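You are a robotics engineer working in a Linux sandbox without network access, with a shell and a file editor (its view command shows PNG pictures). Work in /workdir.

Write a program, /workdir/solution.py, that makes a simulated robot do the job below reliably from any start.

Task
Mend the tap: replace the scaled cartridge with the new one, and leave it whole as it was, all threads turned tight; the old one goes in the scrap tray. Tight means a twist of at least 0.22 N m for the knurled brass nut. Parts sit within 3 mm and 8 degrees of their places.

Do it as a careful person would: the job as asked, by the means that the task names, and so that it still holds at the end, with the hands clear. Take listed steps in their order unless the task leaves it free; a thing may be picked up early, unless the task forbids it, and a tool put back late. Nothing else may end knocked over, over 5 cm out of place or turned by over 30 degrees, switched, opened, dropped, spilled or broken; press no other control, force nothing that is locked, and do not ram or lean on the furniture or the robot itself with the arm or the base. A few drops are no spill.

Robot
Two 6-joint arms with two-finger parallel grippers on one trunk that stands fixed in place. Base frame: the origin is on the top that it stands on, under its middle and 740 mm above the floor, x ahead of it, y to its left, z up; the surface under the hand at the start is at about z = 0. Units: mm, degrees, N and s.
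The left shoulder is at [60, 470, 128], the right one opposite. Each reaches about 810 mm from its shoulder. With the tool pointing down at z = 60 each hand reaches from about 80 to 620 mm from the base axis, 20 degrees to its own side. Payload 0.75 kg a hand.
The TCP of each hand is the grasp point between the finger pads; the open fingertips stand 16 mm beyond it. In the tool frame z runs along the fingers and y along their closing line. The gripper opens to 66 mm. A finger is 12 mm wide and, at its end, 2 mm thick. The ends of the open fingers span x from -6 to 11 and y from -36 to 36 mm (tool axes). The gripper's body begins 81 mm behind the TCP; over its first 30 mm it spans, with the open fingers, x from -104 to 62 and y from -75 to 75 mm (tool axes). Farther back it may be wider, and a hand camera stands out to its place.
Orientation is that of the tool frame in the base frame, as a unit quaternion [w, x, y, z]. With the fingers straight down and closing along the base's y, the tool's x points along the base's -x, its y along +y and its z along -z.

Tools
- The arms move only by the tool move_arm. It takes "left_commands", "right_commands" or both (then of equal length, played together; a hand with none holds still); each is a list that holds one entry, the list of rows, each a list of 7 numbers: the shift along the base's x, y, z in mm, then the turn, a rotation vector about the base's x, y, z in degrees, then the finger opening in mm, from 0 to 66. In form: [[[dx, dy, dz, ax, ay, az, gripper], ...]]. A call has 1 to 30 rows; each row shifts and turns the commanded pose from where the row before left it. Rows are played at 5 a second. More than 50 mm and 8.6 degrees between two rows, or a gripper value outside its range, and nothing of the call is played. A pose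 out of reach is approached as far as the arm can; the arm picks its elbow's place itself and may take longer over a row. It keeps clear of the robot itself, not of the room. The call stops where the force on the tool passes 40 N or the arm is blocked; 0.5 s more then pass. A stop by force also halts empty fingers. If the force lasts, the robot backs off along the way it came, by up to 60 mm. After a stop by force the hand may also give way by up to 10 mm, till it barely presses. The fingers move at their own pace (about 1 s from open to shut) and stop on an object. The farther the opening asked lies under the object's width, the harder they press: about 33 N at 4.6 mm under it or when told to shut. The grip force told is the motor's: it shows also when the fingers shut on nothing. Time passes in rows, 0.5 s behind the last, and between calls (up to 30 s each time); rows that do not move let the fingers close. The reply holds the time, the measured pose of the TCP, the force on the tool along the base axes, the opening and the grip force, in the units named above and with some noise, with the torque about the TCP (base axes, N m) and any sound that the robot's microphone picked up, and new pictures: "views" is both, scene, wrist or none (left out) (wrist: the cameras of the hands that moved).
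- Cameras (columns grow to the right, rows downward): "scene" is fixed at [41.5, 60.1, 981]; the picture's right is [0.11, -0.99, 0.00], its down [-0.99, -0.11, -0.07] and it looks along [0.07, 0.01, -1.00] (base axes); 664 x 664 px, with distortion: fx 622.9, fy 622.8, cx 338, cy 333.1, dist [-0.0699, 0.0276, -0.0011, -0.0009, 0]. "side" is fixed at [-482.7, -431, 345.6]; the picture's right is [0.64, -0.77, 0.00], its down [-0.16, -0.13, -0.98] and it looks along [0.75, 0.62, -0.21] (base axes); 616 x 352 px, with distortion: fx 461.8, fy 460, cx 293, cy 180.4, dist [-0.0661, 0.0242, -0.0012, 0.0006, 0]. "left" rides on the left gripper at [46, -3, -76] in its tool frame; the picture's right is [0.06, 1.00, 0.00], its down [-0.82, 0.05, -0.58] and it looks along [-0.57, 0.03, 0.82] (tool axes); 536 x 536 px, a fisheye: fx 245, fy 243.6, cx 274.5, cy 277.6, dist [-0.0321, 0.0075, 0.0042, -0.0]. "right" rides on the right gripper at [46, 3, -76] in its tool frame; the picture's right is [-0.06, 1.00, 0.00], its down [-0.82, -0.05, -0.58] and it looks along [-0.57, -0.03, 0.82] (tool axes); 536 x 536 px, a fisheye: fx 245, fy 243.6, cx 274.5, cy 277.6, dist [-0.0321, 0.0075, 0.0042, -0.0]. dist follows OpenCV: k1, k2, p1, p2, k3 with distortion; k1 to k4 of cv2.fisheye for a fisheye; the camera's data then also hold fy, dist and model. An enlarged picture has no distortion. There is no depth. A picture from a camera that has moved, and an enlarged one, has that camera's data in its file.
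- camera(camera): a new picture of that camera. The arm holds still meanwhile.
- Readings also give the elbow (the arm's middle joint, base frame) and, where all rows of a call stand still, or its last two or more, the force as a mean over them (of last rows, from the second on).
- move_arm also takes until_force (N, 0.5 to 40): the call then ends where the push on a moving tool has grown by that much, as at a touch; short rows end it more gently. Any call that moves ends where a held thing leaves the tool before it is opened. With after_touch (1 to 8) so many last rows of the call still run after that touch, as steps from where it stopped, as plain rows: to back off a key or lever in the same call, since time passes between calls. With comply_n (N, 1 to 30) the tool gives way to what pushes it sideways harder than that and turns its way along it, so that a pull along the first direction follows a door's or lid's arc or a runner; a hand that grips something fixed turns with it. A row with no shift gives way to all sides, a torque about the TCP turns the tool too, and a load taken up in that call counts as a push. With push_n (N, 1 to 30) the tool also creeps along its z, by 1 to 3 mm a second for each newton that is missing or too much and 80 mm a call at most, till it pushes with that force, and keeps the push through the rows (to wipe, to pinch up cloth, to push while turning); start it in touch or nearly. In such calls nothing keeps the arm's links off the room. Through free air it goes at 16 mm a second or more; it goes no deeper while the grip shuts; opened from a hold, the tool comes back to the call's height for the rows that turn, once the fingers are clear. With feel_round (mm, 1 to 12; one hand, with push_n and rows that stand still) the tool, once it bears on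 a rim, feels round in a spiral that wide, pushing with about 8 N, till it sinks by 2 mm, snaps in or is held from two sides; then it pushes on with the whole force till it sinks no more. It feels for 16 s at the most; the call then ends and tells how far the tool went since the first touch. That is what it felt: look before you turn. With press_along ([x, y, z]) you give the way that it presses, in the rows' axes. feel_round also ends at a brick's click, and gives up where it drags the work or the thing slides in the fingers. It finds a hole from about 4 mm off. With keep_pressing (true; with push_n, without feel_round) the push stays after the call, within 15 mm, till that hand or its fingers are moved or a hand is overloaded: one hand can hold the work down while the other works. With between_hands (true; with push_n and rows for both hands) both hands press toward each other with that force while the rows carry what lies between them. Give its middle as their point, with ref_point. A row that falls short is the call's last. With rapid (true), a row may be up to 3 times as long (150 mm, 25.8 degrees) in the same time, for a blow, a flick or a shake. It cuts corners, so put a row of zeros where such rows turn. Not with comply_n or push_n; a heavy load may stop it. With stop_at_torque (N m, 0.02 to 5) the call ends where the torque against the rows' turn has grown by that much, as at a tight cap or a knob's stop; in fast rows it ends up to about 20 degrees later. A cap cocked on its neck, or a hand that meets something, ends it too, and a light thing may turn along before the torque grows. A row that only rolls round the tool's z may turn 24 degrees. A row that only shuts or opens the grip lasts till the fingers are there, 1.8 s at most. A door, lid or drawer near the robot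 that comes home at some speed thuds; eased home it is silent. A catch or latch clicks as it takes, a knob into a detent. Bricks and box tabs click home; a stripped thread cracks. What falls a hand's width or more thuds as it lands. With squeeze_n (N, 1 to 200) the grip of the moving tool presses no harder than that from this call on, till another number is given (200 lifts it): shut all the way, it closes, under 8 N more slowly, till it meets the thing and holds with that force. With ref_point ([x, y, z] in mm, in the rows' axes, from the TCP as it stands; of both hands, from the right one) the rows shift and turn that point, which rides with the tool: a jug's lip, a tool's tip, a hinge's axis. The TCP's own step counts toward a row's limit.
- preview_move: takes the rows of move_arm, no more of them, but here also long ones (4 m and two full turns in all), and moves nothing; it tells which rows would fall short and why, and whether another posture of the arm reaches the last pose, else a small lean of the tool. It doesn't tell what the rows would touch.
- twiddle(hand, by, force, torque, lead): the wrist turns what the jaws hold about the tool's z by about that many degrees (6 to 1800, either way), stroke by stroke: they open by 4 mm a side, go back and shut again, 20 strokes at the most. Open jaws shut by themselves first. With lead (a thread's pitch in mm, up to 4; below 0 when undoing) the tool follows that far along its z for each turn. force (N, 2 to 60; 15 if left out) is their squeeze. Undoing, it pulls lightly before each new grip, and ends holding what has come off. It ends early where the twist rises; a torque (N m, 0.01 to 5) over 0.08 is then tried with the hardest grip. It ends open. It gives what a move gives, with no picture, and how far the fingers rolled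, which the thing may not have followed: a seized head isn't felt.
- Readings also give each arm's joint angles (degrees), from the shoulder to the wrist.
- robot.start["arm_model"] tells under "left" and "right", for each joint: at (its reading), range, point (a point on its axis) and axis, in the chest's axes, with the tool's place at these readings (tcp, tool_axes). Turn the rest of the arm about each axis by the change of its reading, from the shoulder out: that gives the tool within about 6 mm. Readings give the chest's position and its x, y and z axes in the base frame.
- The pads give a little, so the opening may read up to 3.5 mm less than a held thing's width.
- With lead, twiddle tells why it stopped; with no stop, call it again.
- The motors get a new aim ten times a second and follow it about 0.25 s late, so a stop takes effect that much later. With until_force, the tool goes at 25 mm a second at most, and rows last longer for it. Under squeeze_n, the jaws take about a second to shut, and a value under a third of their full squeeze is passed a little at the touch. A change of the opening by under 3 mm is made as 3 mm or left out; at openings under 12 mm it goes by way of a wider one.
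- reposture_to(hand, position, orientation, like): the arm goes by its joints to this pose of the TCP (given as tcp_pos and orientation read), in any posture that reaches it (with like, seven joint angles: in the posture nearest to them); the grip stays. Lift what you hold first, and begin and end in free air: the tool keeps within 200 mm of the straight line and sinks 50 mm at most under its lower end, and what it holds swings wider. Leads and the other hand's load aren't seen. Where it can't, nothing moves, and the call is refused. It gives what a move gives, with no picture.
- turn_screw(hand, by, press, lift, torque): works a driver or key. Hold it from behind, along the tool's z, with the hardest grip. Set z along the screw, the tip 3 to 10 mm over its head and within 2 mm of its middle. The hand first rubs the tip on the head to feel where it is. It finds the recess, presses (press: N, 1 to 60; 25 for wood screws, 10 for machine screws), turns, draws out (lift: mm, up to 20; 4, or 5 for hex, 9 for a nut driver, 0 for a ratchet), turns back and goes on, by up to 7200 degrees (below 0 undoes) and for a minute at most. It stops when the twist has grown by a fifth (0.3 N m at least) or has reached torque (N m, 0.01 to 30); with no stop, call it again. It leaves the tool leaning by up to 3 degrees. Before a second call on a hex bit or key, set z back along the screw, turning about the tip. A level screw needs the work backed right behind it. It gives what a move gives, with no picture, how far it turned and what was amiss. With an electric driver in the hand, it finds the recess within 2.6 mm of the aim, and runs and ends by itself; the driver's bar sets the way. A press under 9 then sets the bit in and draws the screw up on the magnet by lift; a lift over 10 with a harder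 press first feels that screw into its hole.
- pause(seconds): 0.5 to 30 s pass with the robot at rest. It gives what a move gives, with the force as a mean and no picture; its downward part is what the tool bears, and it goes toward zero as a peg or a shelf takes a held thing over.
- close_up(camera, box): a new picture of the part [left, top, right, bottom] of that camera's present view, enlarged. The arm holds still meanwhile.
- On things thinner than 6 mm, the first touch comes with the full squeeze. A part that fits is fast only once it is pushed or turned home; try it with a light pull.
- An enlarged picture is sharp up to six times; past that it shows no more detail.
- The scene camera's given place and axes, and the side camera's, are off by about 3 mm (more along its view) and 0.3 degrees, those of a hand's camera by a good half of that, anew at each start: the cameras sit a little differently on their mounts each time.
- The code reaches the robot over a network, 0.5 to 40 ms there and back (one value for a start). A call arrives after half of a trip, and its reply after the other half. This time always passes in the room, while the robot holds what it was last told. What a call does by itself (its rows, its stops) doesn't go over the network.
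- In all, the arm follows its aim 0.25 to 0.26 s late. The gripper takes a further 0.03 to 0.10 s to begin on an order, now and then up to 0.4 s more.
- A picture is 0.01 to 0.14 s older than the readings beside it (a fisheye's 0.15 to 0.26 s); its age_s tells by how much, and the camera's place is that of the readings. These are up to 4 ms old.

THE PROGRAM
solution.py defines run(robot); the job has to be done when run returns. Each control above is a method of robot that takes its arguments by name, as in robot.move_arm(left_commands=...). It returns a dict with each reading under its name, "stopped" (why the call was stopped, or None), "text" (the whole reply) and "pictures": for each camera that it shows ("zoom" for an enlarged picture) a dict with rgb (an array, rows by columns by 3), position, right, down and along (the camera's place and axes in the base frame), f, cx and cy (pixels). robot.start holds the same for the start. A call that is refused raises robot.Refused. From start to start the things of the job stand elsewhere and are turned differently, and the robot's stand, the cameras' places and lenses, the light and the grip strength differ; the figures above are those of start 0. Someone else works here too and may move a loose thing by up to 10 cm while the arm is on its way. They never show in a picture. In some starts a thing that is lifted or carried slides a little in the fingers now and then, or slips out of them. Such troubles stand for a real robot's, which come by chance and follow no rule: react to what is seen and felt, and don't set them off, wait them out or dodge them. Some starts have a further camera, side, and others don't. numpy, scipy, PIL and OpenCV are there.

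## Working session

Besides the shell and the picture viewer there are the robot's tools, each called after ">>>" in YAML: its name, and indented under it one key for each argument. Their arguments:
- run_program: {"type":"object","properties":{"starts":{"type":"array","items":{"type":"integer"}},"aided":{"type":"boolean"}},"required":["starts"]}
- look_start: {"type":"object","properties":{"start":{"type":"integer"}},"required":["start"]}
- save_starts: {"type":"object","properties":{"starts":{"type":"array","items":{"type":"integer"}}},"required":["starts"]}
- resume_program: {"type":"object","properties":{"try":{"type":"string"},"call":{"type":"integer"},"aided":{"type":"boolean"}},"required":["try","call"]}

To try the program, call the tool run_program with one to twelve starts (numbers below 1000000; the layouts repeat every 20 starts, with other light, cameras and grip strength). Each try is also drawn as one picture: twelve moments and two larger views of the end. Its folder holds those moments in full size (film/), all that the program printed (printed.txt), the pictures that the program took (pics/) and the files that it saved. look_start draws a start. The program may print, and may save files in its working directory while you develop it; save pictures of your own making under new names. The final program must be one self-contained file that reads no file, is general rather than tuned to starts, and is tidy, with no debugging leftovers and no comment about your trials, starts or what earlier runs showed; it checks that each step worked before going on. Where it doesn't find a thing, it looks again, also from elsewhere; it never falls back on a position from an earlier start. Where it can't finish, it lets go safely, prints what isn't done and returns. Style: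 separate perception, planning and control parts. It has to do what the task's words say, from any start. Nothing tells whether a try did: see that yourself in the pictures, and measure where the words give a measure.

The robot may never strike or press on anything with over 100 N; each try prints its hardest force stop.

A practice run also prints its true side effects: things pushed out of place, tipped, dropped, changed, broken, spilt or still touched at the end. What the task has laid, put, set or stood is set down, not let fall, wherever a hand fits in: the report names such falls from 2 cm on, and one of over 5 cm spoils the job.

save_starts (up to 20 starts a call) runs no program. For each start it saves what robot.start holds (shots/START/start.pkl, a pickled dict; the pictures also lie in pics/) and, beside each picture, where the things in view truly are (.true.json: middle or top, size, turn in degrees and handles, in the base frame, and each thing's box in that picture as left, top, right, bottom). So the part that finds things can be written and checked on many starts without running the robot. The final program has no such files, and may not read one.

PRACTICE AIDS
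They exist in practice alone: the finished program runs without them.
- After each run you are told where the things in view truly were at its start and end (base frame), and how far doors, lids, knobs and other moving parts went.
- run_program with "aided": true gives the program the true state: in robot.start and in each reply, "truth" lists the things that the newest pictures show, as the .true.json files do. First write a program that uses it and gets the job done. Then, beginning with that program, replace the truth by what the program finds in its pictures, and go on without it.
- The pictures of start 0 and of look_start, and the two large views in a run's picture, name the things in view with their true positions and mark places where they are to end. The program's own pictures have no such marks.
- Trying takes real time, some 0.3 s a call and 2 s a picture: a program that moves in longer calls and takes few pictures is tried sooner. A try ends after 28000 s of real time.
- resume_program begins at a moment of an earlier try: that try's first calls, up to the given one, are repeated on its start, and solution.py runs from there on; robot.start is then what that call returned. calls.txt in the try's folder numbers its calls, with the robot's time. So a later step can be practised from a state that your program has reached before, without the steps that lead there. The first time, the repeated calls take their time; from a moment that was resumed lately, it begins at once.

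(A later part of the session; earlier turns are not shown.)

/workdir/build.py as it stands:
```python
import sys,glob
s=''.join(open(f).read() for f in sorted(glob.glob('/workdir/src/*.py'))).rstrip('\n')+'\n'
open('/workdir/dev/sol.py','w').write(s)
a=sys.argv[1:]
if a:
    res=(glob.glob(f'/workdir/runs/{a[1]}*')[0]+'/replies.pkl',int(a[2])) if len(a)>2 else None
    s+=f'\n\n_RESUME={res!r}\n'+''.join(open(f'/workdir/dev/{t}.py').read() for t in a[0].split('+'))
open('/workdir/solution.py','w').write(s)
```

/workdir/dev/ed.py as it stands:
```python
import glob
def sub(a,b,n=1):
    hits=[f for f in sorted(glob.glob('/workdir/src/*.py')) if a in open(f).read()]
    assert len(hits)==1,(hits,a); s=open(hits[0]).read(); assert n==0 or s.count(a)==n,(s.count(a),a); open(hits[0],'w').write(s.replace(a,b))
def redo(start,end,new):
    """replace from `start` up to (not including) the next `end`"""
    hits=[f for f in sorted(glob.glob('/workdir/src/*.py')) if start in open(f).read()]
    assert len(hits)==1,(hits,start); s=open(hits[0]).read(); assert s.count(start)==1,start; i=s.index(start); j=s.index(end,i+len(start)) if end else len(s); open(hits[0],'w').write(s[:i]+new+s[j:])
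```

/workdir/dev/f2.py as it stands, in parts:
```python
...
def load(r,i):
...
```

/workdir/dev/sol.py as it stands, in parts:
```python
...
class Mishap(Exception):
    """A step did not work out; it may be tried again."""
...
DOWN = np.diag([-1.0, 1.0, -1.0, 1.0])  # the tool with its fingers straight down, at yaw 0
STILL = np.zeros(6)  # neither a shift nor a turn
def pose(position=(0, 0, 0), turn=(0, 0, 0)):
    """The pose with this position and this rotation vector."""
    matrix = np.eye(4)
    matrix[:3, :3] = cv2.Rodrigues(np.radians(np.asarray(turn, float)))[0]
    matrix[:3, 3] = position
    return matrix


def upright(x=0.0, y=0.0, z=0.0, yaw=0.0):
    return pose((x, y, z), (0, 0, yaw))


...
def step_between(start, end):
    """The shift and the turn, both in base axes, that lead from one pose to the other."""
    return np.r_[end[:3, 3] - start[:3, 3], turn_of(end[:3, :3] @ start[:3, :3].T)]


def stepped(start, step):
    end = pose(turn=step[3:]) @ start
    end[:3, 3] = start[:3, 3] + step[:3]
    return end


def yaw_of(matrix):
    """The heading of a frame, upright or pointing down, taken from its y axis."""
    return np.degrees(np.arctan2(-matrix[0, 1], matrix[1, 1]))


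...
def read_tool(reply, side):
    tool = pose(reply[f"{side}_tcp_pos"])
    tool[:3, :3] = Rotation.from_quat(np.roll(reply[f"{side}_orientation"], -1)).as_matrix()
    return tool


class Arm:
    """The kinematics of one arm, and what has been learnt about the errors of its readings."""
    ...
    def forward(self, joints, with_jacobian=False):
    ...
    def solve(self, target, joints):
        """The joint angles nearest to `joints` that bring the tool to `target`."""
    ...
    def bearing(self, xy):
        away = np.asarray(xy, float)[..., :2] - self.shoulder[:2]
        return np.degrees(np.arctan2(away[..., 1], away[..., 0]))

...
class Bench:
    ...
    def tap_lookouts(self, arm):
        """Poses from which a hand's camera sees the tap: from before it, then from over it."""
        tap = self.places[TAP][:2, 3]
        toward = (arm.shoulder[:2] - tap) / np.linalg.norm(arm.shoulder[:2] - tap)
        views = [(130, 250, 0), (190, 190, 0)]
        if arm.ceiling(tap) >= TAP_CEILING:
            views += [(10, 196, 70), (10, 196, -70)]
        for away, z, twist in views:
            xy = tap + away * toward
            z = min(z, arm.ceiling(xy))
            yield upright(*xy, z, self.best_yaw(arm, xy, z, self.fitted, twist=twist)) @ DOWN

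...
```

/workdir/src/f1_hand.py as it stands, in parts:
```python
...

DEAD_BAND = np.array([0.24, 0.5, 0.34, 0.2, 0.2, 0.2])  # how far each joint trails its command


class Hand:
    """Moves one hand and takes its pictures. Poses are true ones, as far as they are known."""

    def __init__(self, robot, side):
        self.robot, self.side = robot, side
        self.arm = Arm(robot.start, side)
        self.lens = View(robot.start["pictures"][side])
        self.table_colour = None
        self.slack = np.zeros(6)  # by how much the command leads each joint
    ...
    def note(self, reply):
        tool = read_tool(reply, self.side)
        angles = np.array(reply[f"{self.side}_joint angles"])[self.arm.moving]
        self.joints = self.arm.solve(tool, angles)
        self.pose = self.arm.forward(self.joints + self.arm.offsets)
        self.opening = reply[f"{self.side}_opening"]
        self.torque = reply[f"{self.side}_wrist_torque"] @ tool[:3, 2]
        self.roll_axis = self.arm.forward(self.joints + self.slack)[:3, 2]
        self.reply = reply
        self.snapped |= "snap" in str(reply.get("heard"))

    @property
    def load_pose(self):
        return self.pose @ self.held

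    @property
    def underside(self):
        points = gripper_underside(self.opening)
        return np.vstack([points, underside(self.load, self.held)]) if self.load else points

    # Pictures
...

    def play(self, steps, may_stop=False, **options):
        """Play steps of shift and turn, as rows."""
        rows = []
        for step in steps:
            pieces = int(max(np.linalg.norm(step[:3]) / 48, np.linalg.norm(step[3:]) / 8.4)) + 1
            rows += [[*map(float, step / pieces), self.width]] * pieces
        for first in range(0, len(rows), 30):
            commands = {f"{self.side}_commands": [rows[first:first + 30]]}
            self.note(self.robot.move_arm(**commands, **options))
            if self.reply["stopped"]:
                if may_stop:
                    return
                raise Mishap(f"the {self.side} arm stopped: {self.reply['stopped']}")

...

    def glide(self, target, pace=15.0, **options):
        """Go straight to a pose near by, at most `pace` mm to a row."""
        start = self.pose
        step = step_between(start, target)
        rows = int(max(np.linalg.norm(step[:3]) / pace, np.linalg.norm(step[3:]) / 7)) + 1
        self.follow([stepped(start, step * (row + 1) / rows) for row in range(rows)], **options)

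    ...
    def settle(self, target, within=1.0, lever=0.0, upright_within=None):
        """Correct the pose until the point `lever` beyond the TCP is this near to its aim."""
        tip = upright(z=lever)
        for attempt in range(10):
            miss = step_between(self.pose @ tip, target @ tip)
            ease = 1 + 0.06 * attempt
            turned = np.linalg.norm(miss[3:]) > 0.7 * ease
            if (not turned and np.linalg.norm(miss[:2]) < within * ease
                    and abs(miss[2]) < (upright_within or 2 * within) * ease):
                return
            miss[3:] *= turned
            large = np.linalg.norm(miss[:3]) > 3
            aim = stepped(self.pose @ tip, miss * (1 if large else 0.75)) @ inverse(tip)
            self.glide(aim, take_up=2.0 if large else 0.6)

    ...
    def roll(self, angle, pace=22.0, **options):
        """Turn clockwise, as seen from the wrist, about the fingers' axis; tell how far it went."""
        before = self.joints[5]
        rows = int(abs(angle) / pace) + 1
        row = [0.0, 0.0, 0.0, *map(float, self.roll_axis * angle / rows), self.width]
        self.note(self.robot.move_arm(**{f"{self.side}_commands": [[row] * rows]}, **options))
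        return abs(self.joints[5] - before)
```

```bash
cd /workdir/dev; cat > k1.py <<'E'
import sys,pickle,numpy as np
from sol import *
import rec0
np.set_printoptions(precision=2,suppress=True,linewidth=200)
d=sys.argv[1]; a,b=int(sys.argv[2]),int(sys.argv[3])
C=pickle.load(open(d+'/calls.pkl','rb')); st=rec0.unpack(pickle.load(open(d+'/replies.pkl','rb'))[0][1])
arm=Arm(st,'left')
def J(r): return arm.solve(read_tool(r,'left'),np.array(r['left_joint angles'])[arm.moving])
cmd=read_tool(st,'left'); q=J(st); qc=q
for i,(n,k,r) in enumerate(C):
    if 'left_commands' not in k: continue
    for row in k['left_commands'][0]: cmd=stepped(cmd,np.array(row[:6]))
    q2=J(r); 
    if r['stopped'] : cmd=read_tool(r,'left')
    qc2=arm.solve(cmd,q2)
    if a<=i<=b: print(i,len(k['left_commands'][0]),'dcmd',(qc2-qc).clip(-9,9),'dq',(q2-q).clip(-9,9),'slack',qc2-q2,{x:y for x,y in k.items() if 'comm' not in x} or '', r['left_opening'])
    q,qc=q2,qc2
E
cat > rec0.py <<'E'
import cv2
def unpack(rep):
    rep=dict(rep); rep['pictures']={k:{**p,'rgb':cv2.imdecode(p['rgb'],1)} for k,p in rep['pictures'].items()}; return rep
E
python k1.py ../runs/031_start3 0 75
```

```text
1 10 dcmd [-9.   -9.    9.    0.18 -1.77 -9.  ] dq [-9.   -9.    9.    0.59 -0.97 -9.  ] slack [ 0.45 -0.42  0.97 -0.41 -0.79  0.17]  66.1
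6 19 dcmd [ 9.    9.    5.12 -1.07 -9.   -3.12] dq [ 9.    9.    6.38 -0.64 -9.   -3.28] slack [ 0.92  0.38 -0.3  -0.83 -0.77  0.34]  66.1
10 6 dcmd [ 1.4  -9.    9.    0.59 -9.    1.31] dq [ 0.45 -9.    9.    0.72 -9.    0.3 ] slack [ 1.87 -0.22  0.24 -0.96 -0.35  1.35]  66.1
12 13 dcmd [-1.31  9.   -9.   -0.18  3.74  9.  ] dq [ 0.43  9.   -9.   -1.42  3.04  9.  ] slack [ 0.14  0.55 -1.31  0.28  0.34  0.54]  66.1
14 20 dcmd [ 0.43  0.06 -1.17  0.55  0.58 -9.  ] dq [-0.1   1.1  -2.74  1.8   2.61 -9.  ] slack [ 0.66 -0.48  0.26 -0.96 -1.69  0.16]  66.1
16 9 dcmd [ 0.4   0.08  1.64 -2.48 -3.2   9.  ] dq [ 0.74 -0.81  2.78 -2.6  -4.31  9.  ] slack [ 0.32  0.41 -0.88 -0.84 -0.58  0.83]  60.9
18 2 dcmd [-0.36 -0.09  0.12  1.31 -0.94 -0.98] dq [-0.12  0.19 -0.25  1.25 -0.56 -0.25] slack [ 0.08  0.13 -0.51 -0.78 -0.96  0.11]  60.9
19 2 dcmd [-0.47  0.05 -0.05  0.01 -0.05 -0.49] dq [-0.34 -0.   -0.07 -0.03 -0.04 -0.34] slack [-0.04  0.18 -0.49 -0.74 -0.97 -0.05]  60.9
20 7 dcmd [-0.28  1.46  8.45  0.32 -9.   -0.37] dq [-0.37  1.23  7.9   0.21 -9.   -0.46] slack [ 0.05  0.41  0.06 -0.63 -0.72  0.03]  60.9
21 2 dcmd [ 0.46  0.21  0.51 -0.02 -0.71  0.48] dq [ 0.01  0.25  0.62  0.04 -0.76 -0.  ] slack [ 0.5   0.37 -0.05 -0.69 -0.67  0.52]  60.9
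22 2 dcmd [-0.  0. -0.  0.  0. -0.] dq [ 0.12  0.03  0.09  0.31  0.01 -0.05] slack [ 0.39  0.34 -0.14 -0.99 -0.68  0.57]  36.4
23 6 dcmd [ 0.28 -2.12 -5.46 -0.59  6.47  0.11] dq [ 0.06 -0.71 -5.12 -0.38  6.47 -0.01] slack [ 0.6  -1.07 -0.48 -1.2  -0.68  0.69]  36.4
25 11 dcmd [ 9.   -9.    9.    0.05 -9.    5.77] dq [ 9.   -9.    9.    0.15 -9.    4.48] slack [ 1.08  0.69 -0.34 -1.31 -1.3   1.98]  36.4
27 3 dcmd [ 0.56  3.86  0.27 -0.77 -3.11  0.87] dq [ 0.64  3.11  0.64 -0.49 -3.83  0.98] slack [ 1.    1.45 -0.71 -1.6  -0.58  1.87]  36.4
28 8 dcmd [ 0. -0.  0. -0. -0.  0.] dq [ 0.04  1.58  0.58 -0.02 -2.16 -0.1 ] slack [ 0.96 -0.13 -1.29 -1.58  1.57  1.97] {'push_n': 3} 36.4
29 8 dcmd [ 0. -0.  0. -0. -0.  0.] dq [ 0.03  0.43  0.08 -0.18 -0.04  0.32] slack [ 0.93 -0.56 -1.37 -1.4   1.62  1.65] {'push_n': 3} 36.4
30 1 dcmd [-0.   -0.38 -0.18  0.02  0.56 -0.03] dq [ 0.05  0.05  0.   -0.08  0.52  0.1 ] slack [ 0.88 -0.99 -1.56 -1.31  1.65  1.52]  36.4
31 2 dcmd [-0.  0. -0.  0.  0. -0.] dq [ 0.07 -0.07  0.01 -0.19  0.29 -0.03] slack [ 0.81 -0.91 -1.57 -1.12  1.37  1.54]  56.3
32 5 dcmd [-0.81 -7.59 -5.64  1.45  9.   -1.53] dq [-0.36 -8.07 -4.69  1.16  9.   -1.08] slack [ 0.36 -0.43 -2.52 -0.83  1.6   1.1 ]  56.3
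34 12 dcmd [-9.    9.   -9.   -0.58  9.    9.  ] dq [-9.   9.  -9.  -0.8  9.   9. ] slack [-0.05  0.29 -2.3  -0.62  1.17  0.57]  66.1
36 2 dcmd [-0.48 -2.13  1.82  0.75 -1.17 -0.98] dq [-0.45 -1.04  1.14  0.86 -1.15 -0.51] slack [-0.07 -0.79 -1.61 -0.72  1.15  0.1 ]  66.1
37 2 dcmd [-0.29 -0.12  0.14  0.01 -0.02 -0.29] dq [-0.47 -0.12  0.36  0.02 -0.23 -0.56] slack [ 0.1  -0.79 -1.83 -0.74  1.36  0.37]  66.1
38 8 dcmd [ 0.68  3.69  8.76 -0.73 -9.    0.81] dq [ 0.    2.6   8.89 -0.43 -9.   -0.06] slack [ 0.78  0.3  -1.96 -1.05  1.64  1.24]  66.1
39 2 dcmd [ 0.26  0.68 -0.71 -0.01 -0.44  0.27] dq [ 0.11  0.7  -0.04 -0.11 -0.6   0.15] slack [ 0.93  0.27 -2.63 -0.94  1.81  1.36]  66.1
40 2 dcmd [ 0.16  0.02 -0.31 -0.    0.29  0.15] dq [ 0.29  0.23 -0.37 -0.05  0.3   0.31] slack [ 0.8   0.07 -2.58 -0.89  1.79  1.2 ]  66.1
41 2 dcmd [ 0.  0. -0. -0.  0.  0.] dq [ 0.05  0.04 -0.12  0.06  0.18  0.02] slack [ 0.75  0.03 -2.46 -0.95  1.61  1.18]  52.5
42 13 dcmd [-0.58 -4.09 -9.    0.69  9.   -0.78] dq [-0.19 -3.39 -9.    0.46  9.   -0.3 ] slack [ 0.36 -0.67 -3.01 -0.72  1.68  0.7 ]  52.5
44 14 dcmd [-9.   -9.    9.   -0.85 -9.    2.47] dq [-9.   -9.    9.   -0.74 -9.    1.74] slack [ 0.73 -0.08 -1.52 -0.83  1.65  1.43]  52.5
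46 3 dcmd [-0.03  2.8   0.42  0.49 -2.43 -0.03] dq [-0.23  2.92  0.35  0.67 -2.73 -0.21] slack [ 0.93 -0.21 -1.45 -1.01  1.95  1.61]  52.5
47 8 dcmd [ 0. -0.  0. -0. -0.  0.] dq [-0.03  1.26  0.64  0.01 -1.9  -0.03] slack [ 0.96 -1.47 -2.09 -1.01  3.85  1.65] {'push_n': 3} 52.5
48 8 dcmd [ 0. -0.  0. -0. -0.  0.] dq [-0.    0.33  0.2   0.   -0.53 -0.  ] slack [ 0.96 -1.8  -2.29 -1.01  4.39  1.65] {'push_n': 3} 52.5
49 1 dcmd [-0.   -0.28 -0.23  0.01  0.51 -0.01] dq [-0.02 -0.07  0.    0.04  0.54 -0.04] slack [ 0.98 -2.01 -2.52 -1.05  4.36  1.68]  52.5
50 2 dcmd [-0.  0. -0.  0.  0. -0.] dq [ 0.03 -0.03  0.02 -0.06  0.62  0.07] slack [ 0.94 -1.98 -2.54 -0.99  3.73  1.61]  65.5
51 5 dcmd [ 0.66 -5.47 -6.28 -0.45  9.    0.41] dq [ 0.36 -5.17 -5.64 -0.52  9.    0.63] slack [ 1.24 -2.29 -3.18 -0.92  3.81  1.39]  65.5
53 21 dcmd [ 9.    9.   -9.    2.13  9.   -9.  ] dq [ 9.    9.   -9.    1.83  9.   -9.  ] slack [ 0.99 -0.5  -3.69 -0.62  2.38  0.84]  65.5
55 2 dcmd [ 1.13 -2.37  2.36 -1.86 -2.22  1.88] dq [ 1.12 -1.19  1.48 -1.59 -1.83  1.38] slack [ 1.   -1.68 -2.82 -0.89  1.99  1.34]  65.5
56 8 dcmd [-0.52  3.41  9.    0.46 -9.    0.36] dq [ 0.16  2.9   8.49 -0.1  -9.    0.7 ] slack [ 0.31 -1.17 -1.85 -0.33  1.72  1.  ]  65.5
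57 2 dcmd [-0.21  0.48  0.38  0.01 -0.87 -0.47] dq [-0.1   0.56  0.3   0.   -0.86 -0.1 ] slack [ 0.21 -1.26 -1.76 -0.32  1.72  0.63]  65.5
58 2 dcmd [ 0. -0.  0. -0. -0.  0.] dq [-0.1  -0.03  0.18  0.17  0.24 -0.17] slack [ 0.31 -1.23 -1.94 -0.49  1.48  0.8 ]  45.8
59 9 dcmd [-0.61  2.85 -4.17  1.4   5.97  9.  ] dq [ 0.03  1.66 -2.29  0.41  3.16  9.  ] slack [-0.33 -0.03 -3.82  0.5   4.29  0.9 ]  45.5
60 2 dcmd [ 0. -0.  0. -0. -0.  0.] dq [-0.07  0.23 -0.09 -0.08  0.19  0.54] slack [-0.26 -0.26 -3.73  0.58  4.1   0.37]  65.5
61 9 dcmd [ 0.38  0.71 -1.02 -0.87  1.37 -9.  ] dq [-0.8   1.75 -2.11  0.33  3.37 -9.  ] slack [ 0.92 -1.31 -2.64 -0.62  2.09  0.16]  65.5
62 2 dcmd [ 1.19 -4.54  3.88 -1.14 -6.37 -0.86] dq [ 1.14 -3.47  3.59 -0.88 -6.63 -1.37] slack [ 0.97 -2.38 -2.35 -0.89  2.35  0.67]  65.5
63 2 dcmd [-0.88 -0.24  0.39  0.6   0.72  1.04] dq [ 0.03 -0.11  0.14  0.02  0.91  0.83] slack [ 0.07 -2.51 -2.1  -0.3   2.16  0.88]  65.5
64 2 dcmd [-0.27  0.21 -0.19  0.02 -0.03 -0.44] dq [-0.59 -0.    0.13  0.26 -0.08 -0.22] slack [ 0.39 -2.3  -2.42 -0.54  2.21  0.67]  65.5
65 2 dcmd [ 0. -0.  0. -0. -0.  0.] dq [-0.05 -0.01  0.01  0.12  0.02 -0.09] slack [ 0.44 -2.29 -2.43 -0.66  2.19  0.76]  45.1
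66 9 dcmd [-0.77  3.2  -4.62  1.72  6.56  9.  ] dq [ 0.15  1.8  -2.96  0.65  4.11  9.  ] slack [-0.48 -0.89 -4.09  0.4   4.65  0.96]  45.5
67 2 dcmd [-0.  0. -0.  0.  0. -0.] dq [-0.22 -0.02 -0.06 -0.13  0.64  0.99] slack [-0.26 -0.87 -4.02  0.53  4.01 -0.03]  65.5
68 9 dcmd [ 0.33  1.22 -1.74 -0.77  2.35 -9.  ] dq [-0.67  1.5  -2.85  0.21  4.13 -9.  ] slack [ 0.75 -1.15 -2.91 -0.45  2.23  0.43]  65.5
69 2 dcmd [ 1.43 -3.56  6.28 -1.45 -9.    0.65] dq [ 1.42 -2.03  5.08 -1.22 -9.    0.05] slack [ 0.76 -2.67 -1.7  -0.67  1.73  1.04]  65.5
70 2 dcmd [-0.94 -1.31  0.83  0.7   0.02  0.44] dq [-0.46 -1.62  1.42  0.31 -0.56  0.34] slack [ 0.27 -2.37 -2.29 -0.28  2.31  1.13]  65.5
71 2 dcmd [-0. -0.  0.  0. -0. -0.] dq [-0.02 -0.07  0.11  0.24  0.02  0.02] slack [ 0.3  -2.29 -2.4  -0.53  2.3   1.11]  45.1
72 9 dcmd [-0.64  2.49 -3.62  1.46  5.2   9.  ] dq [-0.07  1.05 -1.77  0.19  2.5   9.  ] slack [-0.28 -0.85 -4.25  0.73  5.    0.27]  45.5
73 2 dcmd [ 0.  0. -0. -0.  0.  0.] dq [-0.07  0.02 -0.03  0.08  0.73  0.01] slack [-0.21 -0.87 -4.22  0.65  4.26  0.25]  66.1
74 9 dcmd [ 0.45  0.62 -0.9  -1.04  1.2  -9.  ] dq [-0.57  1.02 -2.45  0.23  3.72 -9.  ] slack [ 0.81 -1.27 -2.67 -0.62  1.74  0.15]  66.1
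75 2 dcmd [ 1.16 -1.83  3.8  -1.18 -6.51 -0.94] dq [ 0.96 -0.86  3.27 -1.11 -6.74 -1.82] slack [ 1.01 -2.23 -2.13 -0.7   1.97  1.02]  66.1
```

```bash
cd /workdir/dev; cat > k2.py <<'E'
import sys,pickle,numpy as np
from sol import *
import rec0
np.set_printoptions(precision=2,suppress=True,linewidth=200)
for d in sys.argv[1:]:
  C=pickle.load(open(d+'/calls.pkl','rb')); st=rec0.unpack(pickle.load(open(d+'/replies.pkl','rb'))[0][1])
  for side in('left','right'):
    arm=Arm(st,side)
    def J(r): return arm.solve(read_tool(r,side),np.array(r[side+'_joint angles'])[arm.moving])
    cmd=read_tool(st,side); q=J(st); X=[];Y=[]; state=np.zeros(6)
    for i,(n,k,r) in enumerate(C):
        if side+'_commands' not in k: continue
        if r['stopped']: break
        for row in k[side+'_commands'][0]: cmd=stepped(cmd,np.array(row[:6]))
        m=read_tool(r,side); q2=J(r); state=np.clip(state+(q2-q)*8,-1,1); q=q2
        if 'push_n' in k or abs(r[side+'_opening']-45.5)<1.5 or len(k[side+'_commands'][0])>2: continue
        b=arm.bearing(m[:2,3]); e=upright(yaw=-b)[:3,:3]@step_between(cmd,m)[3:]; tw=np.radians(yaw_of(m)-b)
        X.append([1,np.cos(tw),np.sin(tw),*state]); Y.append(e)
    X,Y=np.array(X),np.array(Y)
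    if len(X)<25: continue
    print(d,side,len(X))
    for c,cols in((0,[0,1,2,6]),(1,[0,1,2,4,5,7]),(2,[0,1,2,3,8])):
        w=np.linalg.lstsq(X[:,cols],Y[:,c],rcond=None)[0]; print('  ','xyz'[c],w,'rms',np.std(Y[:,c]-X[:,cols]@w).round(2),'of',np.std(Y[:,c]).round(2))
E
python k2.py ../runs/031_start{0,1,2,3,5}
```

```text
../runs/031_start0 left 40
   x [ 0.07 -0.69  0.86  0.05] rms 0.15 of 0.86
   y [ 1.49 -1.08 -1.08 -0.42 -0.08  0.14] rms 0.25 of 0.72
   z [-0.07  0.13 -0.11  0.23 -0.12] rms 0.29 of 0.4
../runs/031_start0 right 29
   x [-0.64  1.79  0.27 -0.07] rms 0.11 of 0.84
   y [ 5.7  -4.89  4.81 -0.45 -0.34 -0.03] rms 0.42 of 0.77
   z [ 0.26 -0.12  0.15 -0.23  0.16] rms 0.12 of 0.19
../runs/031_start1 left 79
   x [ 0.02 -1.34  0.78  0.04] rms 0.13 of 1.23
   y [ 1.76 -0.93 -1.43 -0.65 -0.4  -0.05] rms 0.36 of 1.24
   z [-0.17  0.07  0.17  0.24 -0.25] rms 0.23 of 0.39
../runs/031_start2 left 121
   x [ 0.01 -1.12  0.83  0.03] rms 0.14 of 0.89
   y [ 1.88 -1.24 -1.12 -0.44 -0.19  0.1 ] rms 0.35 of 1.02
   z [-0.07  0.02  0.11  0.2  -0.19] rms 0.24 of 0.33
../runs/031_start3 left 85
   x [ 0.04 -0.77  0.49  0.05] rms 0.14 of 0.58
   y [ 1.53 -0.69 -0.82 -0.48 -0.26 -0.01] rms 0.33 of 0.92
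   z [-0.11  0.13  0.08  0.21 -0.26] rms 0.22 of 0.34
../runs/031_start5 left 89
   x [-0.   -0.55  1.02  0.02] rms 0.16 of 0.93
   y [ 1.67 -1.21 -0.61 -0.61 -0.38 -0.  ] rms 0.3 of 1.06
   z [ 0.03  0.09  0.08  0.24 -0.27] rms 0.3 of 0.44
```

```bash
cd /workdir/dev; cat > k3.py <<'E'
import sys,pickle,numpy as np
from sol import *
import rec0
np.set_printoptions(precision=2,suppress=True,linewidth=200)
for d in sys.argv[1:]:
  C=pickle.load(open(d+'/calls.pkl','rb')); st=rec0.unpack(pickle.load(open(d+'/replies.pkl','rb'))[0][1])
  for side in('left','right'):
    arm=Arm(st,side)
    def J(r): return arm.solve(read_tool(r,side),np.array(r[side+'_joint angles'])[arm.moving])
    m=read_tool(st,side); cmd=upright(*m[:3,3],yaw_of(m))@DOWN; q=J(st); X=[];Y=[]; state=np.zeros(6)
    for i,(n,k,r) in enumerate(C):
        if side+'_commands' not in k: continue
        if r['stopped']: break
        for row in k[side+'_commands'][0]: cmd=stepped(cmd,np.array(row[:6]))
        m=read_tool(r,side); q2=J(r); state=np.clip(state+(q2-q)*8,-1,1); q=q2
        if 'push_n' in k or abs(r[side+'_opening']-45.5)<1.5: continue
        b=arm.bearing(m[:2,3]); e=upright(yaw=-b)[:3,:3]@step_between(cmd,m)[3:]; tw=np.radians(yaw_of(m)-b)
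        X.append([1,np.cos(tw),np.sin(tw),*state,(np.linalg.norm(m[:2,3]-arm.shoulder[:2])-400)/100,(m[2,3]-150)/100]); Y.append(e)
    X,Y=np.array(X),np.array(Y)
    if len(X)<25: continue
    print(d,side,len(X),'signs',np.round(arm.forward(q,True)[1][3:,[1,2,4]].T@upright(yaw=b)[:3,1],1))
    for c,cols in((0,[0,1,2,6]),(1,[0,1,2,4,5,7,9,10])):
        w=np.linalg.lstsq(X[:,cols],Y[:,c],rcond=None)[0]; print('  ','xyz'[c],w,'rms',np.std(Y[:,c]-X[:,cols]@w).round(2),'of',np.std(Y[:,c]).round(2))
E
python k3.py ../runs/031_start{0,1,2,3,5}; grep -B1 -A3 "torque grew" ../runs/031_start{1,2}/trace.txt | cut -c1-200
```

```text
../runs/031_start0 left 68 signs [1. 1. 1.]
   x [ 0.06 -0.09 -0.01  0.04] rms 0.14 of 0.16
   y [ 1.34  0.02 -0.31 -0.42 -0.19  0.09  0.29 -0.05] rms 0.33 of 0.6
../runs/031_start0 right 48 signs [1. 1. 1.]
   x [-0.07  0.04 -0.16 -0.06] rms 0.11 of 0.14
   y [ 1.44  0.24 -0.04 -0.49 -0.42 -0.06  0.28  0.08] rms 0.36 of 0.62
../runs/031_start1 left 131 signs [1. 1. 1.]
   x [ 0.02 -0.1   0.22  0.04] rms 0.14 of 0.24
   y [ 1.61 -0.29 -0.09 -0.53 -0.31  0.04  0.31  0.14] rms 0.33 of 0.75
../runs/031_start1 right 43 signs [1. 1. 1.]
   x [-0.05  0.09  0.02 -0.05] rms 0.11 of 0.14
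   y [ 1.27  0.13 -0.5  -0.43 -0.29  0.07  0.33  0.07] rms 0.37 of 0.68
../runs/031_start2 left 185 signs [1. 1. 1.]
   x [ 0.01 -0.32  0.15  0.03] rms 0.13 of 0.24
   y [ 1.58 -0.27 -0.32 -0.48 -0.21  0.09  0.27  0.05] rms 0.37 of 0.66
../runs/031_start2 right 32 signs [1. 1. 1.]
   x [ 0.3  -0.26 -0.12 -0.07] rms 0.15 of 0.17
   y [-36.07  37.63   4.55  -0.54  -0.34   0.11   0.39   0.05] rms 0.23 of 0.67
../runs/031_start3 left 149 signs [1. 1. 1.]
   x [ 0.03 -0.06 -0.06  0.03] rms 0.14 of 0.15
   y [ 1.48 -0.   -0.09 -0.46 -0.22  0.07  0.37  0.04] rms 0.31 of 0.61
../runs/031_start5 left 151 signs [1. 1. 1.]
   x [-0.    0.03  0.11  0.03] rms 0.16 of 0.18
   y [ 1.51 -0.2  -0.05 -0.54 -0.32  0.    0.22 -0.02] rms 0.34 of 0.65
../runs/031_start1/trace.txt-c290 t466.9 l n2 [0. 0. 0. 0. 0. 0.] w0  -> [108.2 -12.3  99.5] F[ 0.5 -4.7  0.5] Mz-0.01 o45.4  
../runs/031_start1/trace.txt:c291 t469.4 l n19 [   0.     0.     0.    -4.3  -11.6 -179.6] w0 {'stop_at_torque': 0.15} -> [108.2 -11.5  99.9] F[-0.4 -1.5 -0.2] Mz-0.24 o45.4 stopped in row 5 (left han
../runs/031_start1/trace.txt-c292 t470.7 l n2 [0. 0. 0. 0. 0. 0.] w66  -> [108.5 -11.5  99.8] F[ 0.7 -0.8  0.3] Mz-0.1 o66.0  
../runs/031_start1/trace.txt-c293 t471.7 l n2 [ 0.   0.   0.   1.3  2.3 37.1] w66  -> [110.1 -10.5  99.6] F[-0.1  0.2 -0.9] Mz-0.05 o66.0  
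../runs/031_start1/trace.txt-c294 t472.6 l n2 [-1.3 -1.6  0.4  0.   0.   0.1] w66  -> [108.9 -10.9  99.6] F[-0.4  6.  -1.3] Mz-0.05 o66.0  
--
../runs/031_start2/trace.txt-c339 t503.1 l n2 [0. 0. 0. 0. 0. 0.] w0  -> [270.7  52.1 102.2] F[ 4.1 -7.9 -0.4] Mz0.06 o45.5  
../runs/031_start2/trace.txt:c340 t504.8 l n19 [   0.     0.     0.    -5.    -6.  -179.8] w0 {'stop_at_torque': 0.15} -> [270.7  50.8 102.2] F[-0.1  2.9  0.1] Mz-0.46 o45.5 stopped in row 7 (left han
../runs/031_start2/trace.txt-c341 t506.1 l n2 [0. 0. 0. 0. 0. 0.] w66  -> [271.1  49.7 102.1] F[ 2.1 -2.3  0.3] Mz-0.07 o66.1  
../runs/031_start2/trace.txt-c342 t507.1 l n2 [ 0.   0.   0.   1.5  1.7 42.1] w66  -> [272.   51.9 102.1] F[-0.8  2.5 -0.9] Mz-0.02 o66.1  
../runs/031_start2/trace.txt-c343 t508.0 l n2 [-1.8 -0.4  0.4  0.   0.   0.1] w66  -> [271.6  51.6 102.4] F[-0.1  0.5 -0.2] Mz-0.04 o66.1  
```

```bash
cd /workdir/dev; cat > k4.py <<'E'
import sys,pickle,numpy as np
from sol import *
import rec0
from scipy.optimize import minimize_scalar
np.set_printoptions(precision=2,suppress=True,linewidth=200)
SAG=np.array([0,.8,.55,0,.1,0])
ALL=[]
for d in sys.argv[1:]:
  C=pickle.load(open(d+'/calls.pkl','rb')); st=rec0.unpack(pickle.load(open(d+'/replies.pkl','rb'))[0][1])
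  for side in('left','right'):
    arm=Arm(st,side)
    def J(r): return arm.solve(read_tool(r,side),np.array(r[side+'_joint angles'])[arm.moving])
    q=J(st); cmd=arm.forward(q-SAG); qc=q-SAG; S=[]; op=66
    for i,(n,k,r) in enumerate(C):
        if side+'_commands' not in k: continue
        q2=J(r); path=[qc]; rows=k[side+'_commands'][0]
        for row in rows: cmd=stepped(cmd,np.array(row[:6])); path.append(arm.solve(cmd,path[-1]))
        bad=bool(r['stopped']) or 'push_n' in k or abs(r[side+'_opening']-op)>1 or (abs(r[side+'_opening']-45.5)<1.5 and r[side+'_tcp_pos'][2]<115) or len(rows)==1
        op=r[side+'_opening']
        S.append((np.diff(path,axis=0),q2-q,bad,i)); qc=path[-1]; q=q2
        if r['stopped'] or 'push_n' in k: qc=q-SAG; cmd=arm.forward(qc)
    def res(j,db):
        s=0; out=[]; known=False
        for D,dq,bad,i in S:
            m=0
            for x in D[:,j]:
                s2=np.clip(s+x,-db,db); m+=x-(s2-s); s=s2
            if bad: known=False
            elif known and np.abs(D.sum(0)).max()<5: out.append((dq[j]-m,m,D[:,j].sum()))
            if not bad and abs(D[:,j].sum())>1.2: known=True
        return np.array(out)
    if len(S)<60: continue
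    g=np.arange(0,.9,.02); txt=''
    for j in range(6):
        e=[np.sqrt(np.mean(res(j,x)[:,0]**2)) for x in g]; txt+=f' | {g[np.argmin(e)]:.2f} ({min(e):.2f} /{e[0]:.2f} n{len(res(j,0))})'
    print(d[-10:],side,txt)
    ALL.append([res(j,[.24,.5,.32,0,0,.24][j]) for j in range(6)])
pickle.dump(ALL,open('k4.pkl','wb'))
E
python k4.py ../runs/031_start{0,1,2,3,5}
```

```text
031_start0 left  | 0.22 (0.10 /0.20 n24) | 0.54 (0.13 /0.43 n50) | 0.44 (0.17 /0.45 n56) | 0.08 (0.15 /0.21 n22) | 0.12 (0.24 /0.27 n56) | 0.22 (0.25 /0.38 n47)
031_start1 left  | 0.22 (0.07 /0.21 n40) | 0.72 (0.14 /0.45 n67) | 0.36 (0.22 /0.40 n68) | 0.12 (0.16 /0.21 n43) | 0.02 (0.25 /0.25 n66) | 0.30 (0.18 /0.39 n54)
031_start2 left  | 0.22 (0.06 /0.23 n59) | 0.64 (0.18 /0.37 n96) | 0.34 (0.27 /0.48 n93) | 0.10 (0.11 /0.16 n49) | 0.04 (0.30 /0.30 n93) | 0.26 (0.12 /0.33 n68)
031_start3 left  | 0.28 (0.10 /0.29 n65) | 0.62 (0.15 /0.47 n87) | 0.40 (0.19 /0.47 n89) | 0.08 (0.17 /0.20 n57) | 0.06 (0.24 /0.25 n92) | 0.24 (0.17 /0.34 n86)
031_start5 left  | 0.30 (0.10 /0.24 n45) | 0.60 (0.15 /0.47 n65) | 0.46 (0.20 /0.40 n64) | 0.14 (0.15 /0.22 n37) | 0.10 (0.23 /0.25 n65) | 0.30 (0.19 /0.42 n56)
```

```bash
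cd /workdir/dev; sed -i 's/\[.24,.5,.32,0,0,.24\]/[.25,.62,.4,.1,.07,.26]/' k4.py; python k4.py ../runs/031_start{0,1,2,3,5} >/dev/null; python - <<'E'
import pickle,numpy as np
np.set_printoptions(precision=2,suppress=True,linewidth=200)
A=pickle.load(open('k4.pkl','rb'))
for j in range(6):
    R=np.vstack([a[j] for a in A]); print('joint',j+1)
    ed=[-5,-2,-1,-.5,-.2,-.001,.001,.2,.5,1,2,5]
    for a,b in zip(ed,ed[1:]):
        m=(R[:,1]>=a)&(R[:,1]<b)
        if m.sum()>3: print(f'   pred {a}..{b} n{m.sum()} mean {R[m,0].mean():.2f} sd {R[m,0].std():.2f}', f'slope vs cmd {np.polyfit(R[m,2],R[m,0],1)[0]:.2f}' if a==-.001 else '')
E
```

```text
joint 1
   pred -1..-0.5 n8 mean 0.01 sd 0.11 
   pred -0.5..-0.2 n21 mean 0.01 sd 0.18 
   pred -0.2..-0.001 n40 mean 0.00 sd 0.09 
   pred -0.001..0.001 n83 mean 0.01 sd 0.04 slope vs cmd 0.01
   pred 0.001..0.2 n43 mean 0.01 sd 0.07 
   pred 0.2..0.5 n20 mean -0.03 sd 0.11 
   pred 0.5..1 n9 mean 0.03 sd 0.10 
   pred 1..2 n8 mean -0.01 sd 0.12 
joint 2
   pred -2..-1 n53 mean -0.00 sd 0.18 
   pred -1..-0.5 n33 mean -0.01 sd 0.27 
   pred -0.5..-0.2 n27 mean -0.03 sd 0.19 
   pred -0.2..-0.001 n15 mean -0.03 sd 0.12 
   pred -0.001..0.001 n99 mean -0.01 sd 0.06 slope vs cmd -0.01
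   pred 0.001..0.2 n34 mean 0.02 sd 0.11 
   pred 0.2..0.5 n54 mean 0.01 sd 0.17 
   pred 0.5..1 n32 mean 0.07 sd 0.10 
   pred 1..2 n4 mean -0.05 sd 0.21 
   pred 2..5 n13 mean 0.05 sd 0.25 
joint 3
   pred -5..-2 n4 mean 0.36 sd 0.28 
   pred -2..-1 n7 mean -0.22 sd 0.23 
   pred -1..-0.5 n29 mean -0.05 sd 0.23 
   pred -0.5..-0.2 n14 mean -0.09 sd 0.18 
   pred -0.2..-0.001 n8 mean 0.00 sd 0.12 
   pred -0.001..0.001 n72 mean 0.01 sd 0.13 slope vs cmd 0.03
   pred 0.001..0.2 n36 mean 0.04 sd 0.18 
   pred 0.2..0.5 n66 mean 0.03 sd 0.21 
   pred 0.5..1 n78 mean 0.08 sd 0.23 
   pred 1..2 n41 mean -0.01 sd 0.28 
   pred 2..5 n15 mean -0.08 sd 0.26 
joint 4
   pred -2..-1 n7 mean 0.03 sd 0.17 
   pred -1..-0.5 n9 mean -0.08 sd 0.19 
   pred -0.5..-0.2 n10 mean 0.02 sd 0.12 
   pred -0.2..-0.001 n22 mean -0.04 sd 0.16 
   pred -0.001..0.001 n83 mean -0.01 sd 0.10 slope vs cmd -0.11
   pred 0.001..0.2 n33 mean 0.03 sd 0.13 
   pred 0.2..0.5 n19 mean 0.02 sd 0.22 
   pred 0.5..1 n20 mean -0.02 sd 0.15 
joint 5
   pred -5..-2 n31 mean 0.06 sd 0.27 
   pred -2..-1 n39 mean -0.06 sd 0.30 
   pred -1..-0.5 n70 mean -0.07 sd 0.24 
   pred -0.5..-0.2 n53 mean -0.12 sd 0.26 
   pred -0.2..-0.001 n55 mean -0.06 sd 0.22 
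   pred -0.001..0.001 n19 mean 0.02 sd 0.15 slope vs cmd -0.34
   pred 0.001..0.2 n19 mean -0.03 sd 0.17 
   pred 0.2..0.5 n33 mean -0.02 sd 0.18 
   pred 0.5..1 n41 mean 0.06 sd 0.28 
   pred 1..2 n8 mean 0.04 sd 0.30 
   pred 2..5 n4 mean -0.36 sd 0.21 
joint 6
   pred -2..-1 n4 mean -0.14 sd 0.20 
   pred -1..-0.5 n26 mean -0.01 sd 0.19 
   pred -0.5..-0.2 n16 mean 0.01 sd 0.21 
   pred -0.2..-0.001 n46 mean -0.03 sd 0.15 
   pred -0.001..0.001 n99 mean 0.02 sd 0.10 slope vs cmd 0.04
   pred 0.001..0.2 n52 mean 0.01 sd 0.14 
   pred 0.2..0.5 n23 mean -0.00 sd 0.27 
   pred 0.5..1 n28 mean 0.01 sd 0.25 
   pred 1..2 n10 mean 0.16 sd 0.26 
   pred 2..5 n7 mean 0.08 sd 0.42 
```

```bash
cd /workdir/dev; python - <<'E'
from ed import *
sub('''DEAD_BAND = np.array([0.24, 0.5, 0.34, 0.2, 0.2, 0.2])  # how far each joint trails its command
''','''# How far each joint hangs beyond its command, and how far it trails it either way by friction.
SAG = np.array([0, 0.8, 0.55, 0, 0.1, 0])
DEAD_BAND = np.array([0.24, 0.58, 0.37, 0.08, 0.04, 0.24])
''')
sub('''        self.roll_axis = self.arm.forward(self.joints + self.slack)[:3, 2]
''','')
sub('''    @property
    def load_pose(self):''','''    def command(self, joints):
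        """The commanded pose at which the arm has these joint angles."""
        return self.arm.forward(joints + self.slack - SAG)

    @property
    def roll_axis(self):
        return self.command(self.joints)[:3, 2]

    @property
    def load_pose(self):''')
redo('''    def play(self, steps''','''    def glide(''','''    def send(self, steps, **options):
        """Have one call play these steps of shift and turn; tell whether it was stopped."""
        before = self.joints
        rows = [[*map(float, step), self.width] for step in steps]
        self.note(self.robot.move_arm(**{f"{self.side}_commands": [rows]}, **options))
        moved = self.joints - before
        self.slack = np.where(np.abs(moved) > 0.2, np.sign(moved) * DEAD_BAND, self.slack)
        return bool(self.reply["stopped"])

    def play(self, steps, **options):
        """Play any number of steps, of any length."""
        rows = []
        for step in steps:
            pieces = int(max(np.linalg.norm(step[:3]) / 48, np.linalg.norm(step[3:]) / 8.4)) + 1
            rows += [step / pieces] * pieces
        for first in range(0, len(rows), 30):
            if self.send(rows[first:first + 30], **options):
                raise Mishap(f"the {self.side} arm stopped: {self.reply['stopped']}")

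    def follow(self, poses, take_up=5.0):
        """Go through these poses, leading each joint by the play that it has to take up."""
        arm, joints = self.arm, self.joints
        commands = [self.command(joints)]
        for target in poses:
            ahead = arm.solve(target, joints + arm.offsets) - arm.offsets
            self.slack = np.clip(self.slack + take_up * (ahead - joints), -DEAD_BAND, DEAD_BAND)
            commands.append(self.command(ahead))
            joints = ahead
        lead = joints + self.slack
        self.play([*map(step_between, commands, commands[1:]), *[STILL] * NSTILL])
        self.slack = np.clip(lead - self.joints, -DEAD_BAND, DEAD_BAND)

''')
sub('''        row = [0.0, 0.0, 0.0, *map(float, self.roll_axis * angle / rows), self.width]
        self.note(self.robot.move_arm(**{f"{self.side}_commands": [[row] * rows]}, **options))
''','''        self.send([np.r_[0, 0, 0, self.roll_axis * angle / rows]] * rows, **options)
''')
sub('''take_up=2.0 if large else 0.6)''','''take_up=TU[0] if large else TU[1])''')
sub('''miss * (1 if large else 0.75)''','''miss * (1 if large else TU[2])''')
sub('''class Hand:''','''NSTILL=1; TU=[2,.6,.75]
class Hand:''')
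sub('''            xy = tap + away * toward
''','''            xy = tap + min(away, np.linalg.norm(arm.shoulder[:2] - tap) - 230) * toward
''')
E
cat > ex5.py <<'E'
np.set_printoptions(precision=2,suppress=True,linewidth=170)
def run(robot):
    global NSTILL,TU
    h=Hand(robot,'left'); rng=np.random.default_rng(1)
    n=[0]; s=h.send
    def send(*a,**k): n[0]+=1; return s(*a,**k)
    h.send=send
    base=lambda: upright(*(np.array([170,120])+rng.uniform(-40,40,2)),215,rng.uniform(-120,-30))@DOWN
    h.glide(upright(200,200,280,-40)@DOWN,pace=25)
    for NSTILL,TU in((1,[2,.6,.75]),(1,[3,2,.9]),(1,[4,4,1]),(3,[2,.6,.75]),(3,[3,2,.9]),(3,[4,4,1]),(3,[3,2,.7])):
        rng=np.random.default_rng(1); N=[];E=[]
        for i in range(10):
            g=base(); h.glide(upright(z=25)@g,pace=25); h.glide(g); n[0]=0; h.settle(g,within=.8,lever=40,upright_within=1.0); N.append(n[0]); h.play([STILL]*3); E.append(step_between(h.pose@upright(z=40),g@upright(z=40)))
        print(NSTILL,TU,N,np.mean(N),np.sqrt(np.mean(np.square(E),0)))
    NSTILL,TU=1,[3,2,.9]
    for i in range(3):
        g=upright(200,120,215,-150)@DOWN; h.glide(g); h.settle(g)
        for a in(-180,180):
            p=h.pose; h.roll(a); print('roll',h.pose[:3,3]-p[:3,3],np.degrees(h.pose[:3,2]-p[:3,2]))
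E
cd ..; python build.py ex5
```

```text
(no output)
```

>>> run_program:
  starts: [1,3,5]
  aided: true

```text
start 1: the program ran to its end; ended at 503 s after 365 calls; force stops 0; side effects: none; picture: runs/032_start1/film.png
truly, at the start (base frame, mm): cartridge middle [251.0, -23.0, 43.0], turned 18.0 degrees; chrome dome cover middle [121.0, 0.0, 87.0], turned -180.0 degrees; chrome tap lever middle [121.0, 32.0, 135.0], turned -180.0 degrees; scrap tray top [68.0, -247.0, 4.0], turned -55.0 degrees; tap leaflet middle [428.0, 90.0, 133.0], turned -96.0 degrees; scrap tray middle [68.0, -247.0, 15.0], turned -55.0 degrees
truly, at the end (base frame, mm): cartridge middle [251.0, -23.0, 43.0], turned 18.0 degrees; chrome dome cover middle [121.0, 0.0, 87.0], turned -180.0 degrees; chrome tap lever middle [121.0, 32.0, 135.0], turned -180.0 degrees; scrap tray top [68.0, -247.0, 4.0], turned -55.0 degrees; tap leaflet middle [428.0, 90.0, 133.0], turned -96.0 degrees; scrap tray middle [68.0, -247.0, 15.0], turned -55.0 degrees
1 [2, 0.6, 0.75] [4, 1, 6, 2, 4, 1, 2, 5, 3, 0] 2.8 [0.46 0.38 0.64 0.27 0.18 0.2 ]
1 [3, 2, 0.9] [1, 2, 1, 3, 1, 0, 3, 3, 2, 0] 1.6 [0.44 0.43 0.57 0.22 0.13 0.24]
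1 [4, 4, 1] [1, 1, 0, 1, 4, 0, 1, 1, 6, 2] 1.7 [0.41 0.55 0.67 0.27 0.11 0.2 ]
3 [2, 0.6, 0.75] [1, 1, 4, 1, 0, 1, 1, 3, 1, 2] 1.5 [0.44 0.58 0.5  0.23 0.2  0.12]
3 [3, 2, 0.9] [1, 1, 2, 0, 3, 3, 2, 1, 3, 3] 1.9 [0.56 0.41 0.7  0.25 0.16 0.22]
3 [4, 4, 1] [2, 1, 2, 2, 0, 0, 1, 5, 0, 1] 1.4 [0.45 0.39 0.55 0.31 0.18 0.25]
3 [3, 2, 0.7] [2, 1, 0, 4, 2, 2, 4, 6, 2, 4] 2.7 [0.35 0.36 0.7  0.25 0.18 0.15]
roll [-1.  -1.1 -0.3] [0.17 0.28 0.  ]
roll [ 1.  -1.4 -0.2] [ 0.24 -0.05  0.  ]
roll [ 0.4 -1.2 -0.5] [ 0.11  0.03 -0.  ]
roll [-0.3 -0.2  0. ] [-0.03  0.11  0.  ]
roll [-0.9 -0.2 -1. ] [-0.03  0.58  0.01]
roll [ 1.2 -0.5 -0.1] [0.12 0.39 0.01]

start 3: the program ran to its end; ended at 572 s after 436 calls; force stops 0; side effects: none; picture: runs/032_start3/film.png
truly, at the start (base frame, mm): cartridge middle [189.0, -22.0, 43.0], turned 65.0 degrees; chrome dome cover middle [221.0, 100.0, 87.0], turned -180.0 degrees; chrome tap lever middle [221.0, 132.0, 135.0], turned 180.0 degrees; scrap tray top [258.0, -172.0, 4.0], turned -111.0 degrees; tap leaflet middle [522.0, 313.0, 133.0], turned -108.0 degrees; scrap tray middle [258.0, -172.0, 15.0], turned -111.0 degrees
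truly, at the end (base frame, mm): cartridge middle [189.0, -22.0, 43.0], turned 65.0 degrees; chrome dome cover middle [221.0, 100.0, 87.0], turned -180.0 degrees; chrome tap lever middle [221.0, 132.0, 135.0], turned 180.0 degrees; scrap tray top [258.0, -172.0, 4.0], turned -111.0 degrees; scrap tray middle [258.0, -172.0, 15.0], turned -111.0 degrees; tap leaflet middle [522.0, 313.0, 133.0], turned -108.0 degrees
1 [2, 0.6, 0.75] [5, 8, 4, 4, 3, 5, 3, 6, 2, 5] 4.5 [0.48 0.66 0.89 0.31 0.21 0.3 ]
1 [3, 2, 0.9] [4, 0, 3, 4, 7, 2, 0, 6, 1, 10] 3.7 [0.29 0.68 0.54 0.32 0.18 0.26]
1 [4, 4, 1] [2, 7, 2, 2, 1, 6, 1, 2, 3, 5] 3.1 [0.34 0.54 0.78 0.42 0.16 0.27]
3 [2, 0.6, 0.75] [1, 3, 4, 1, 1, 5, 6, 5, 4, 2] 3.2 [0.54 0.42 0.68 0.27 0.16 0.35]
3 [3, 2, 0.9] [5, 2, 4, 3, 3, 1, 3, 1, 1, 2] 2.5 [0.44 0.46 0.63 0.16 0.16 0.23]
3 [4, 4, 1] [6, 2, 5, 3, 2, 1, 5, 1, 1, 4] 3.0 [0.5  0.39 0.48 0.19 0.16 0.26]
3 [3, 2, 0.7] [0, 0, 0, 0, 2, 3, 3, 2, 2, 2] 1.4 [0.42 0.49 0.72 0.34 0.16 0.25]
roll [ 0.2  0.5 -1. ] [ 0.25 -0.05  0.  ]
roll [0.4 0.2 0.1] [0.11 0.03 0.  ]
roll [-0.2 -1.5  0.1] [ 0.03 -0.11  0.  ]
roll [-0.4 -0.1 -0.3] [-0.06  0.22 -0.  ]
roll [1.2 2.  0.3] [0.22 0.06 0.  ]
roll [0.6 0.6 0. ] [0.22 0.06 0.  ]

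start 5: the program ran to its end; ended at 494 s after 364 calls; force stops 0; side effects: none; picture: runs/032_start5/film.png
truly, at the start (base frame, mm): cartridge middle [119.0, -29.0, 43.0], turned -45.0 degrees; chrome dome cover middle [271.0, 100.0, 87.0], turned -180.0 degrees; chrome tap lever middle [271.0, 132.0, 135.0], turned 180.0 degrees; scrap tray top [377.0, -146.0, 4.0], turned -125.0 degrees; tap leaflet middle [488.0, 309.0, 133.0], turned -99.0 degrees; scrap tray middle [377.0, -146.0, 15.0], turned -125.0 degrees
truly, at the end (base frame, mm): cartridge middle [119.0, -29.0, 43.0], turned -45.0 degrees; chrome dome cover middle [271.0, 100.0, 87.0], turned -180.0 degrees; chrome tap lever middle [271.0, 132.0, 135.0], turned 180.0 degrees; scrap tray top [377.0, -146.0, 4.0], turned -125.0 degrees; scrap tray middle [377.0, -146.0, 15.0], turned -125.0 degrees; tap leaflet middle [488.0, 309.0, 133.0], turned -99.0 degrees
1 [2, 0.6, 0.75] [3, 6, 2, 3, 5, 8, 1, 1, 1, 0] 3.0 [0.39 0.31 0.75 0.32 0.16 0.38]
1 [3, 2, 0.9] [4, 2, 4, 0, 3, 0, 1, 4, 0, 2] 2.0 [0.39 0.46 0.71 0.16 0.16 0.28]
1 [4, 4, 1] [1, 0, 1, 2, 3, 0, 6, 2, 0, 2] 1.7 [0.34 0.31 0.49 0.21 0.15 0.25]
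3 [2, 0.6, 0.75] [1, 1, 1, 3, 4, 1, 4, 2, 2, 0] 1.9 [0.39 0.5  0.6  0.3  0.1  0.11]
3 [3, 2, 0.9] [1, 1, 1, 4, 1, 4, 2, 3, 2, 2] 2.1 [0.45 0.38 0.61 0.26 0.12 0.23]
3 [4, 4, 1] [2, 1, 1, 1, 1, 1, 1, 2, 3, 0] 1.3 [0.43 0.49 0.6  0.33 0.14 0.2 ]
3 [3, 2, 0.7] [3, 4, 2, 3, 1, 1, 2, 1, 4, 3] 2.4 [0.49 0.36 0.43 0.23 0.1  0.25]
roll [0.3 0.6 0.8] [ 0.34 -0.86  0.01]
roll [ 0.4 -0.7 -0.8] [ 0.21 -0.3   0.01]
roll [-1.2 -0.6  0.5] [ 0.11  0.03 -0.  ]
roll [-0.3 -0.5  0.1] [ 0.03 -0.11 -0.  ]
roll [0.9 0.6 0.7] [ 0.28 -0.16 -0.  ]
roll [ 1.1  0.1 -0.3] [ 0.37 -0.49  0.  ]
```

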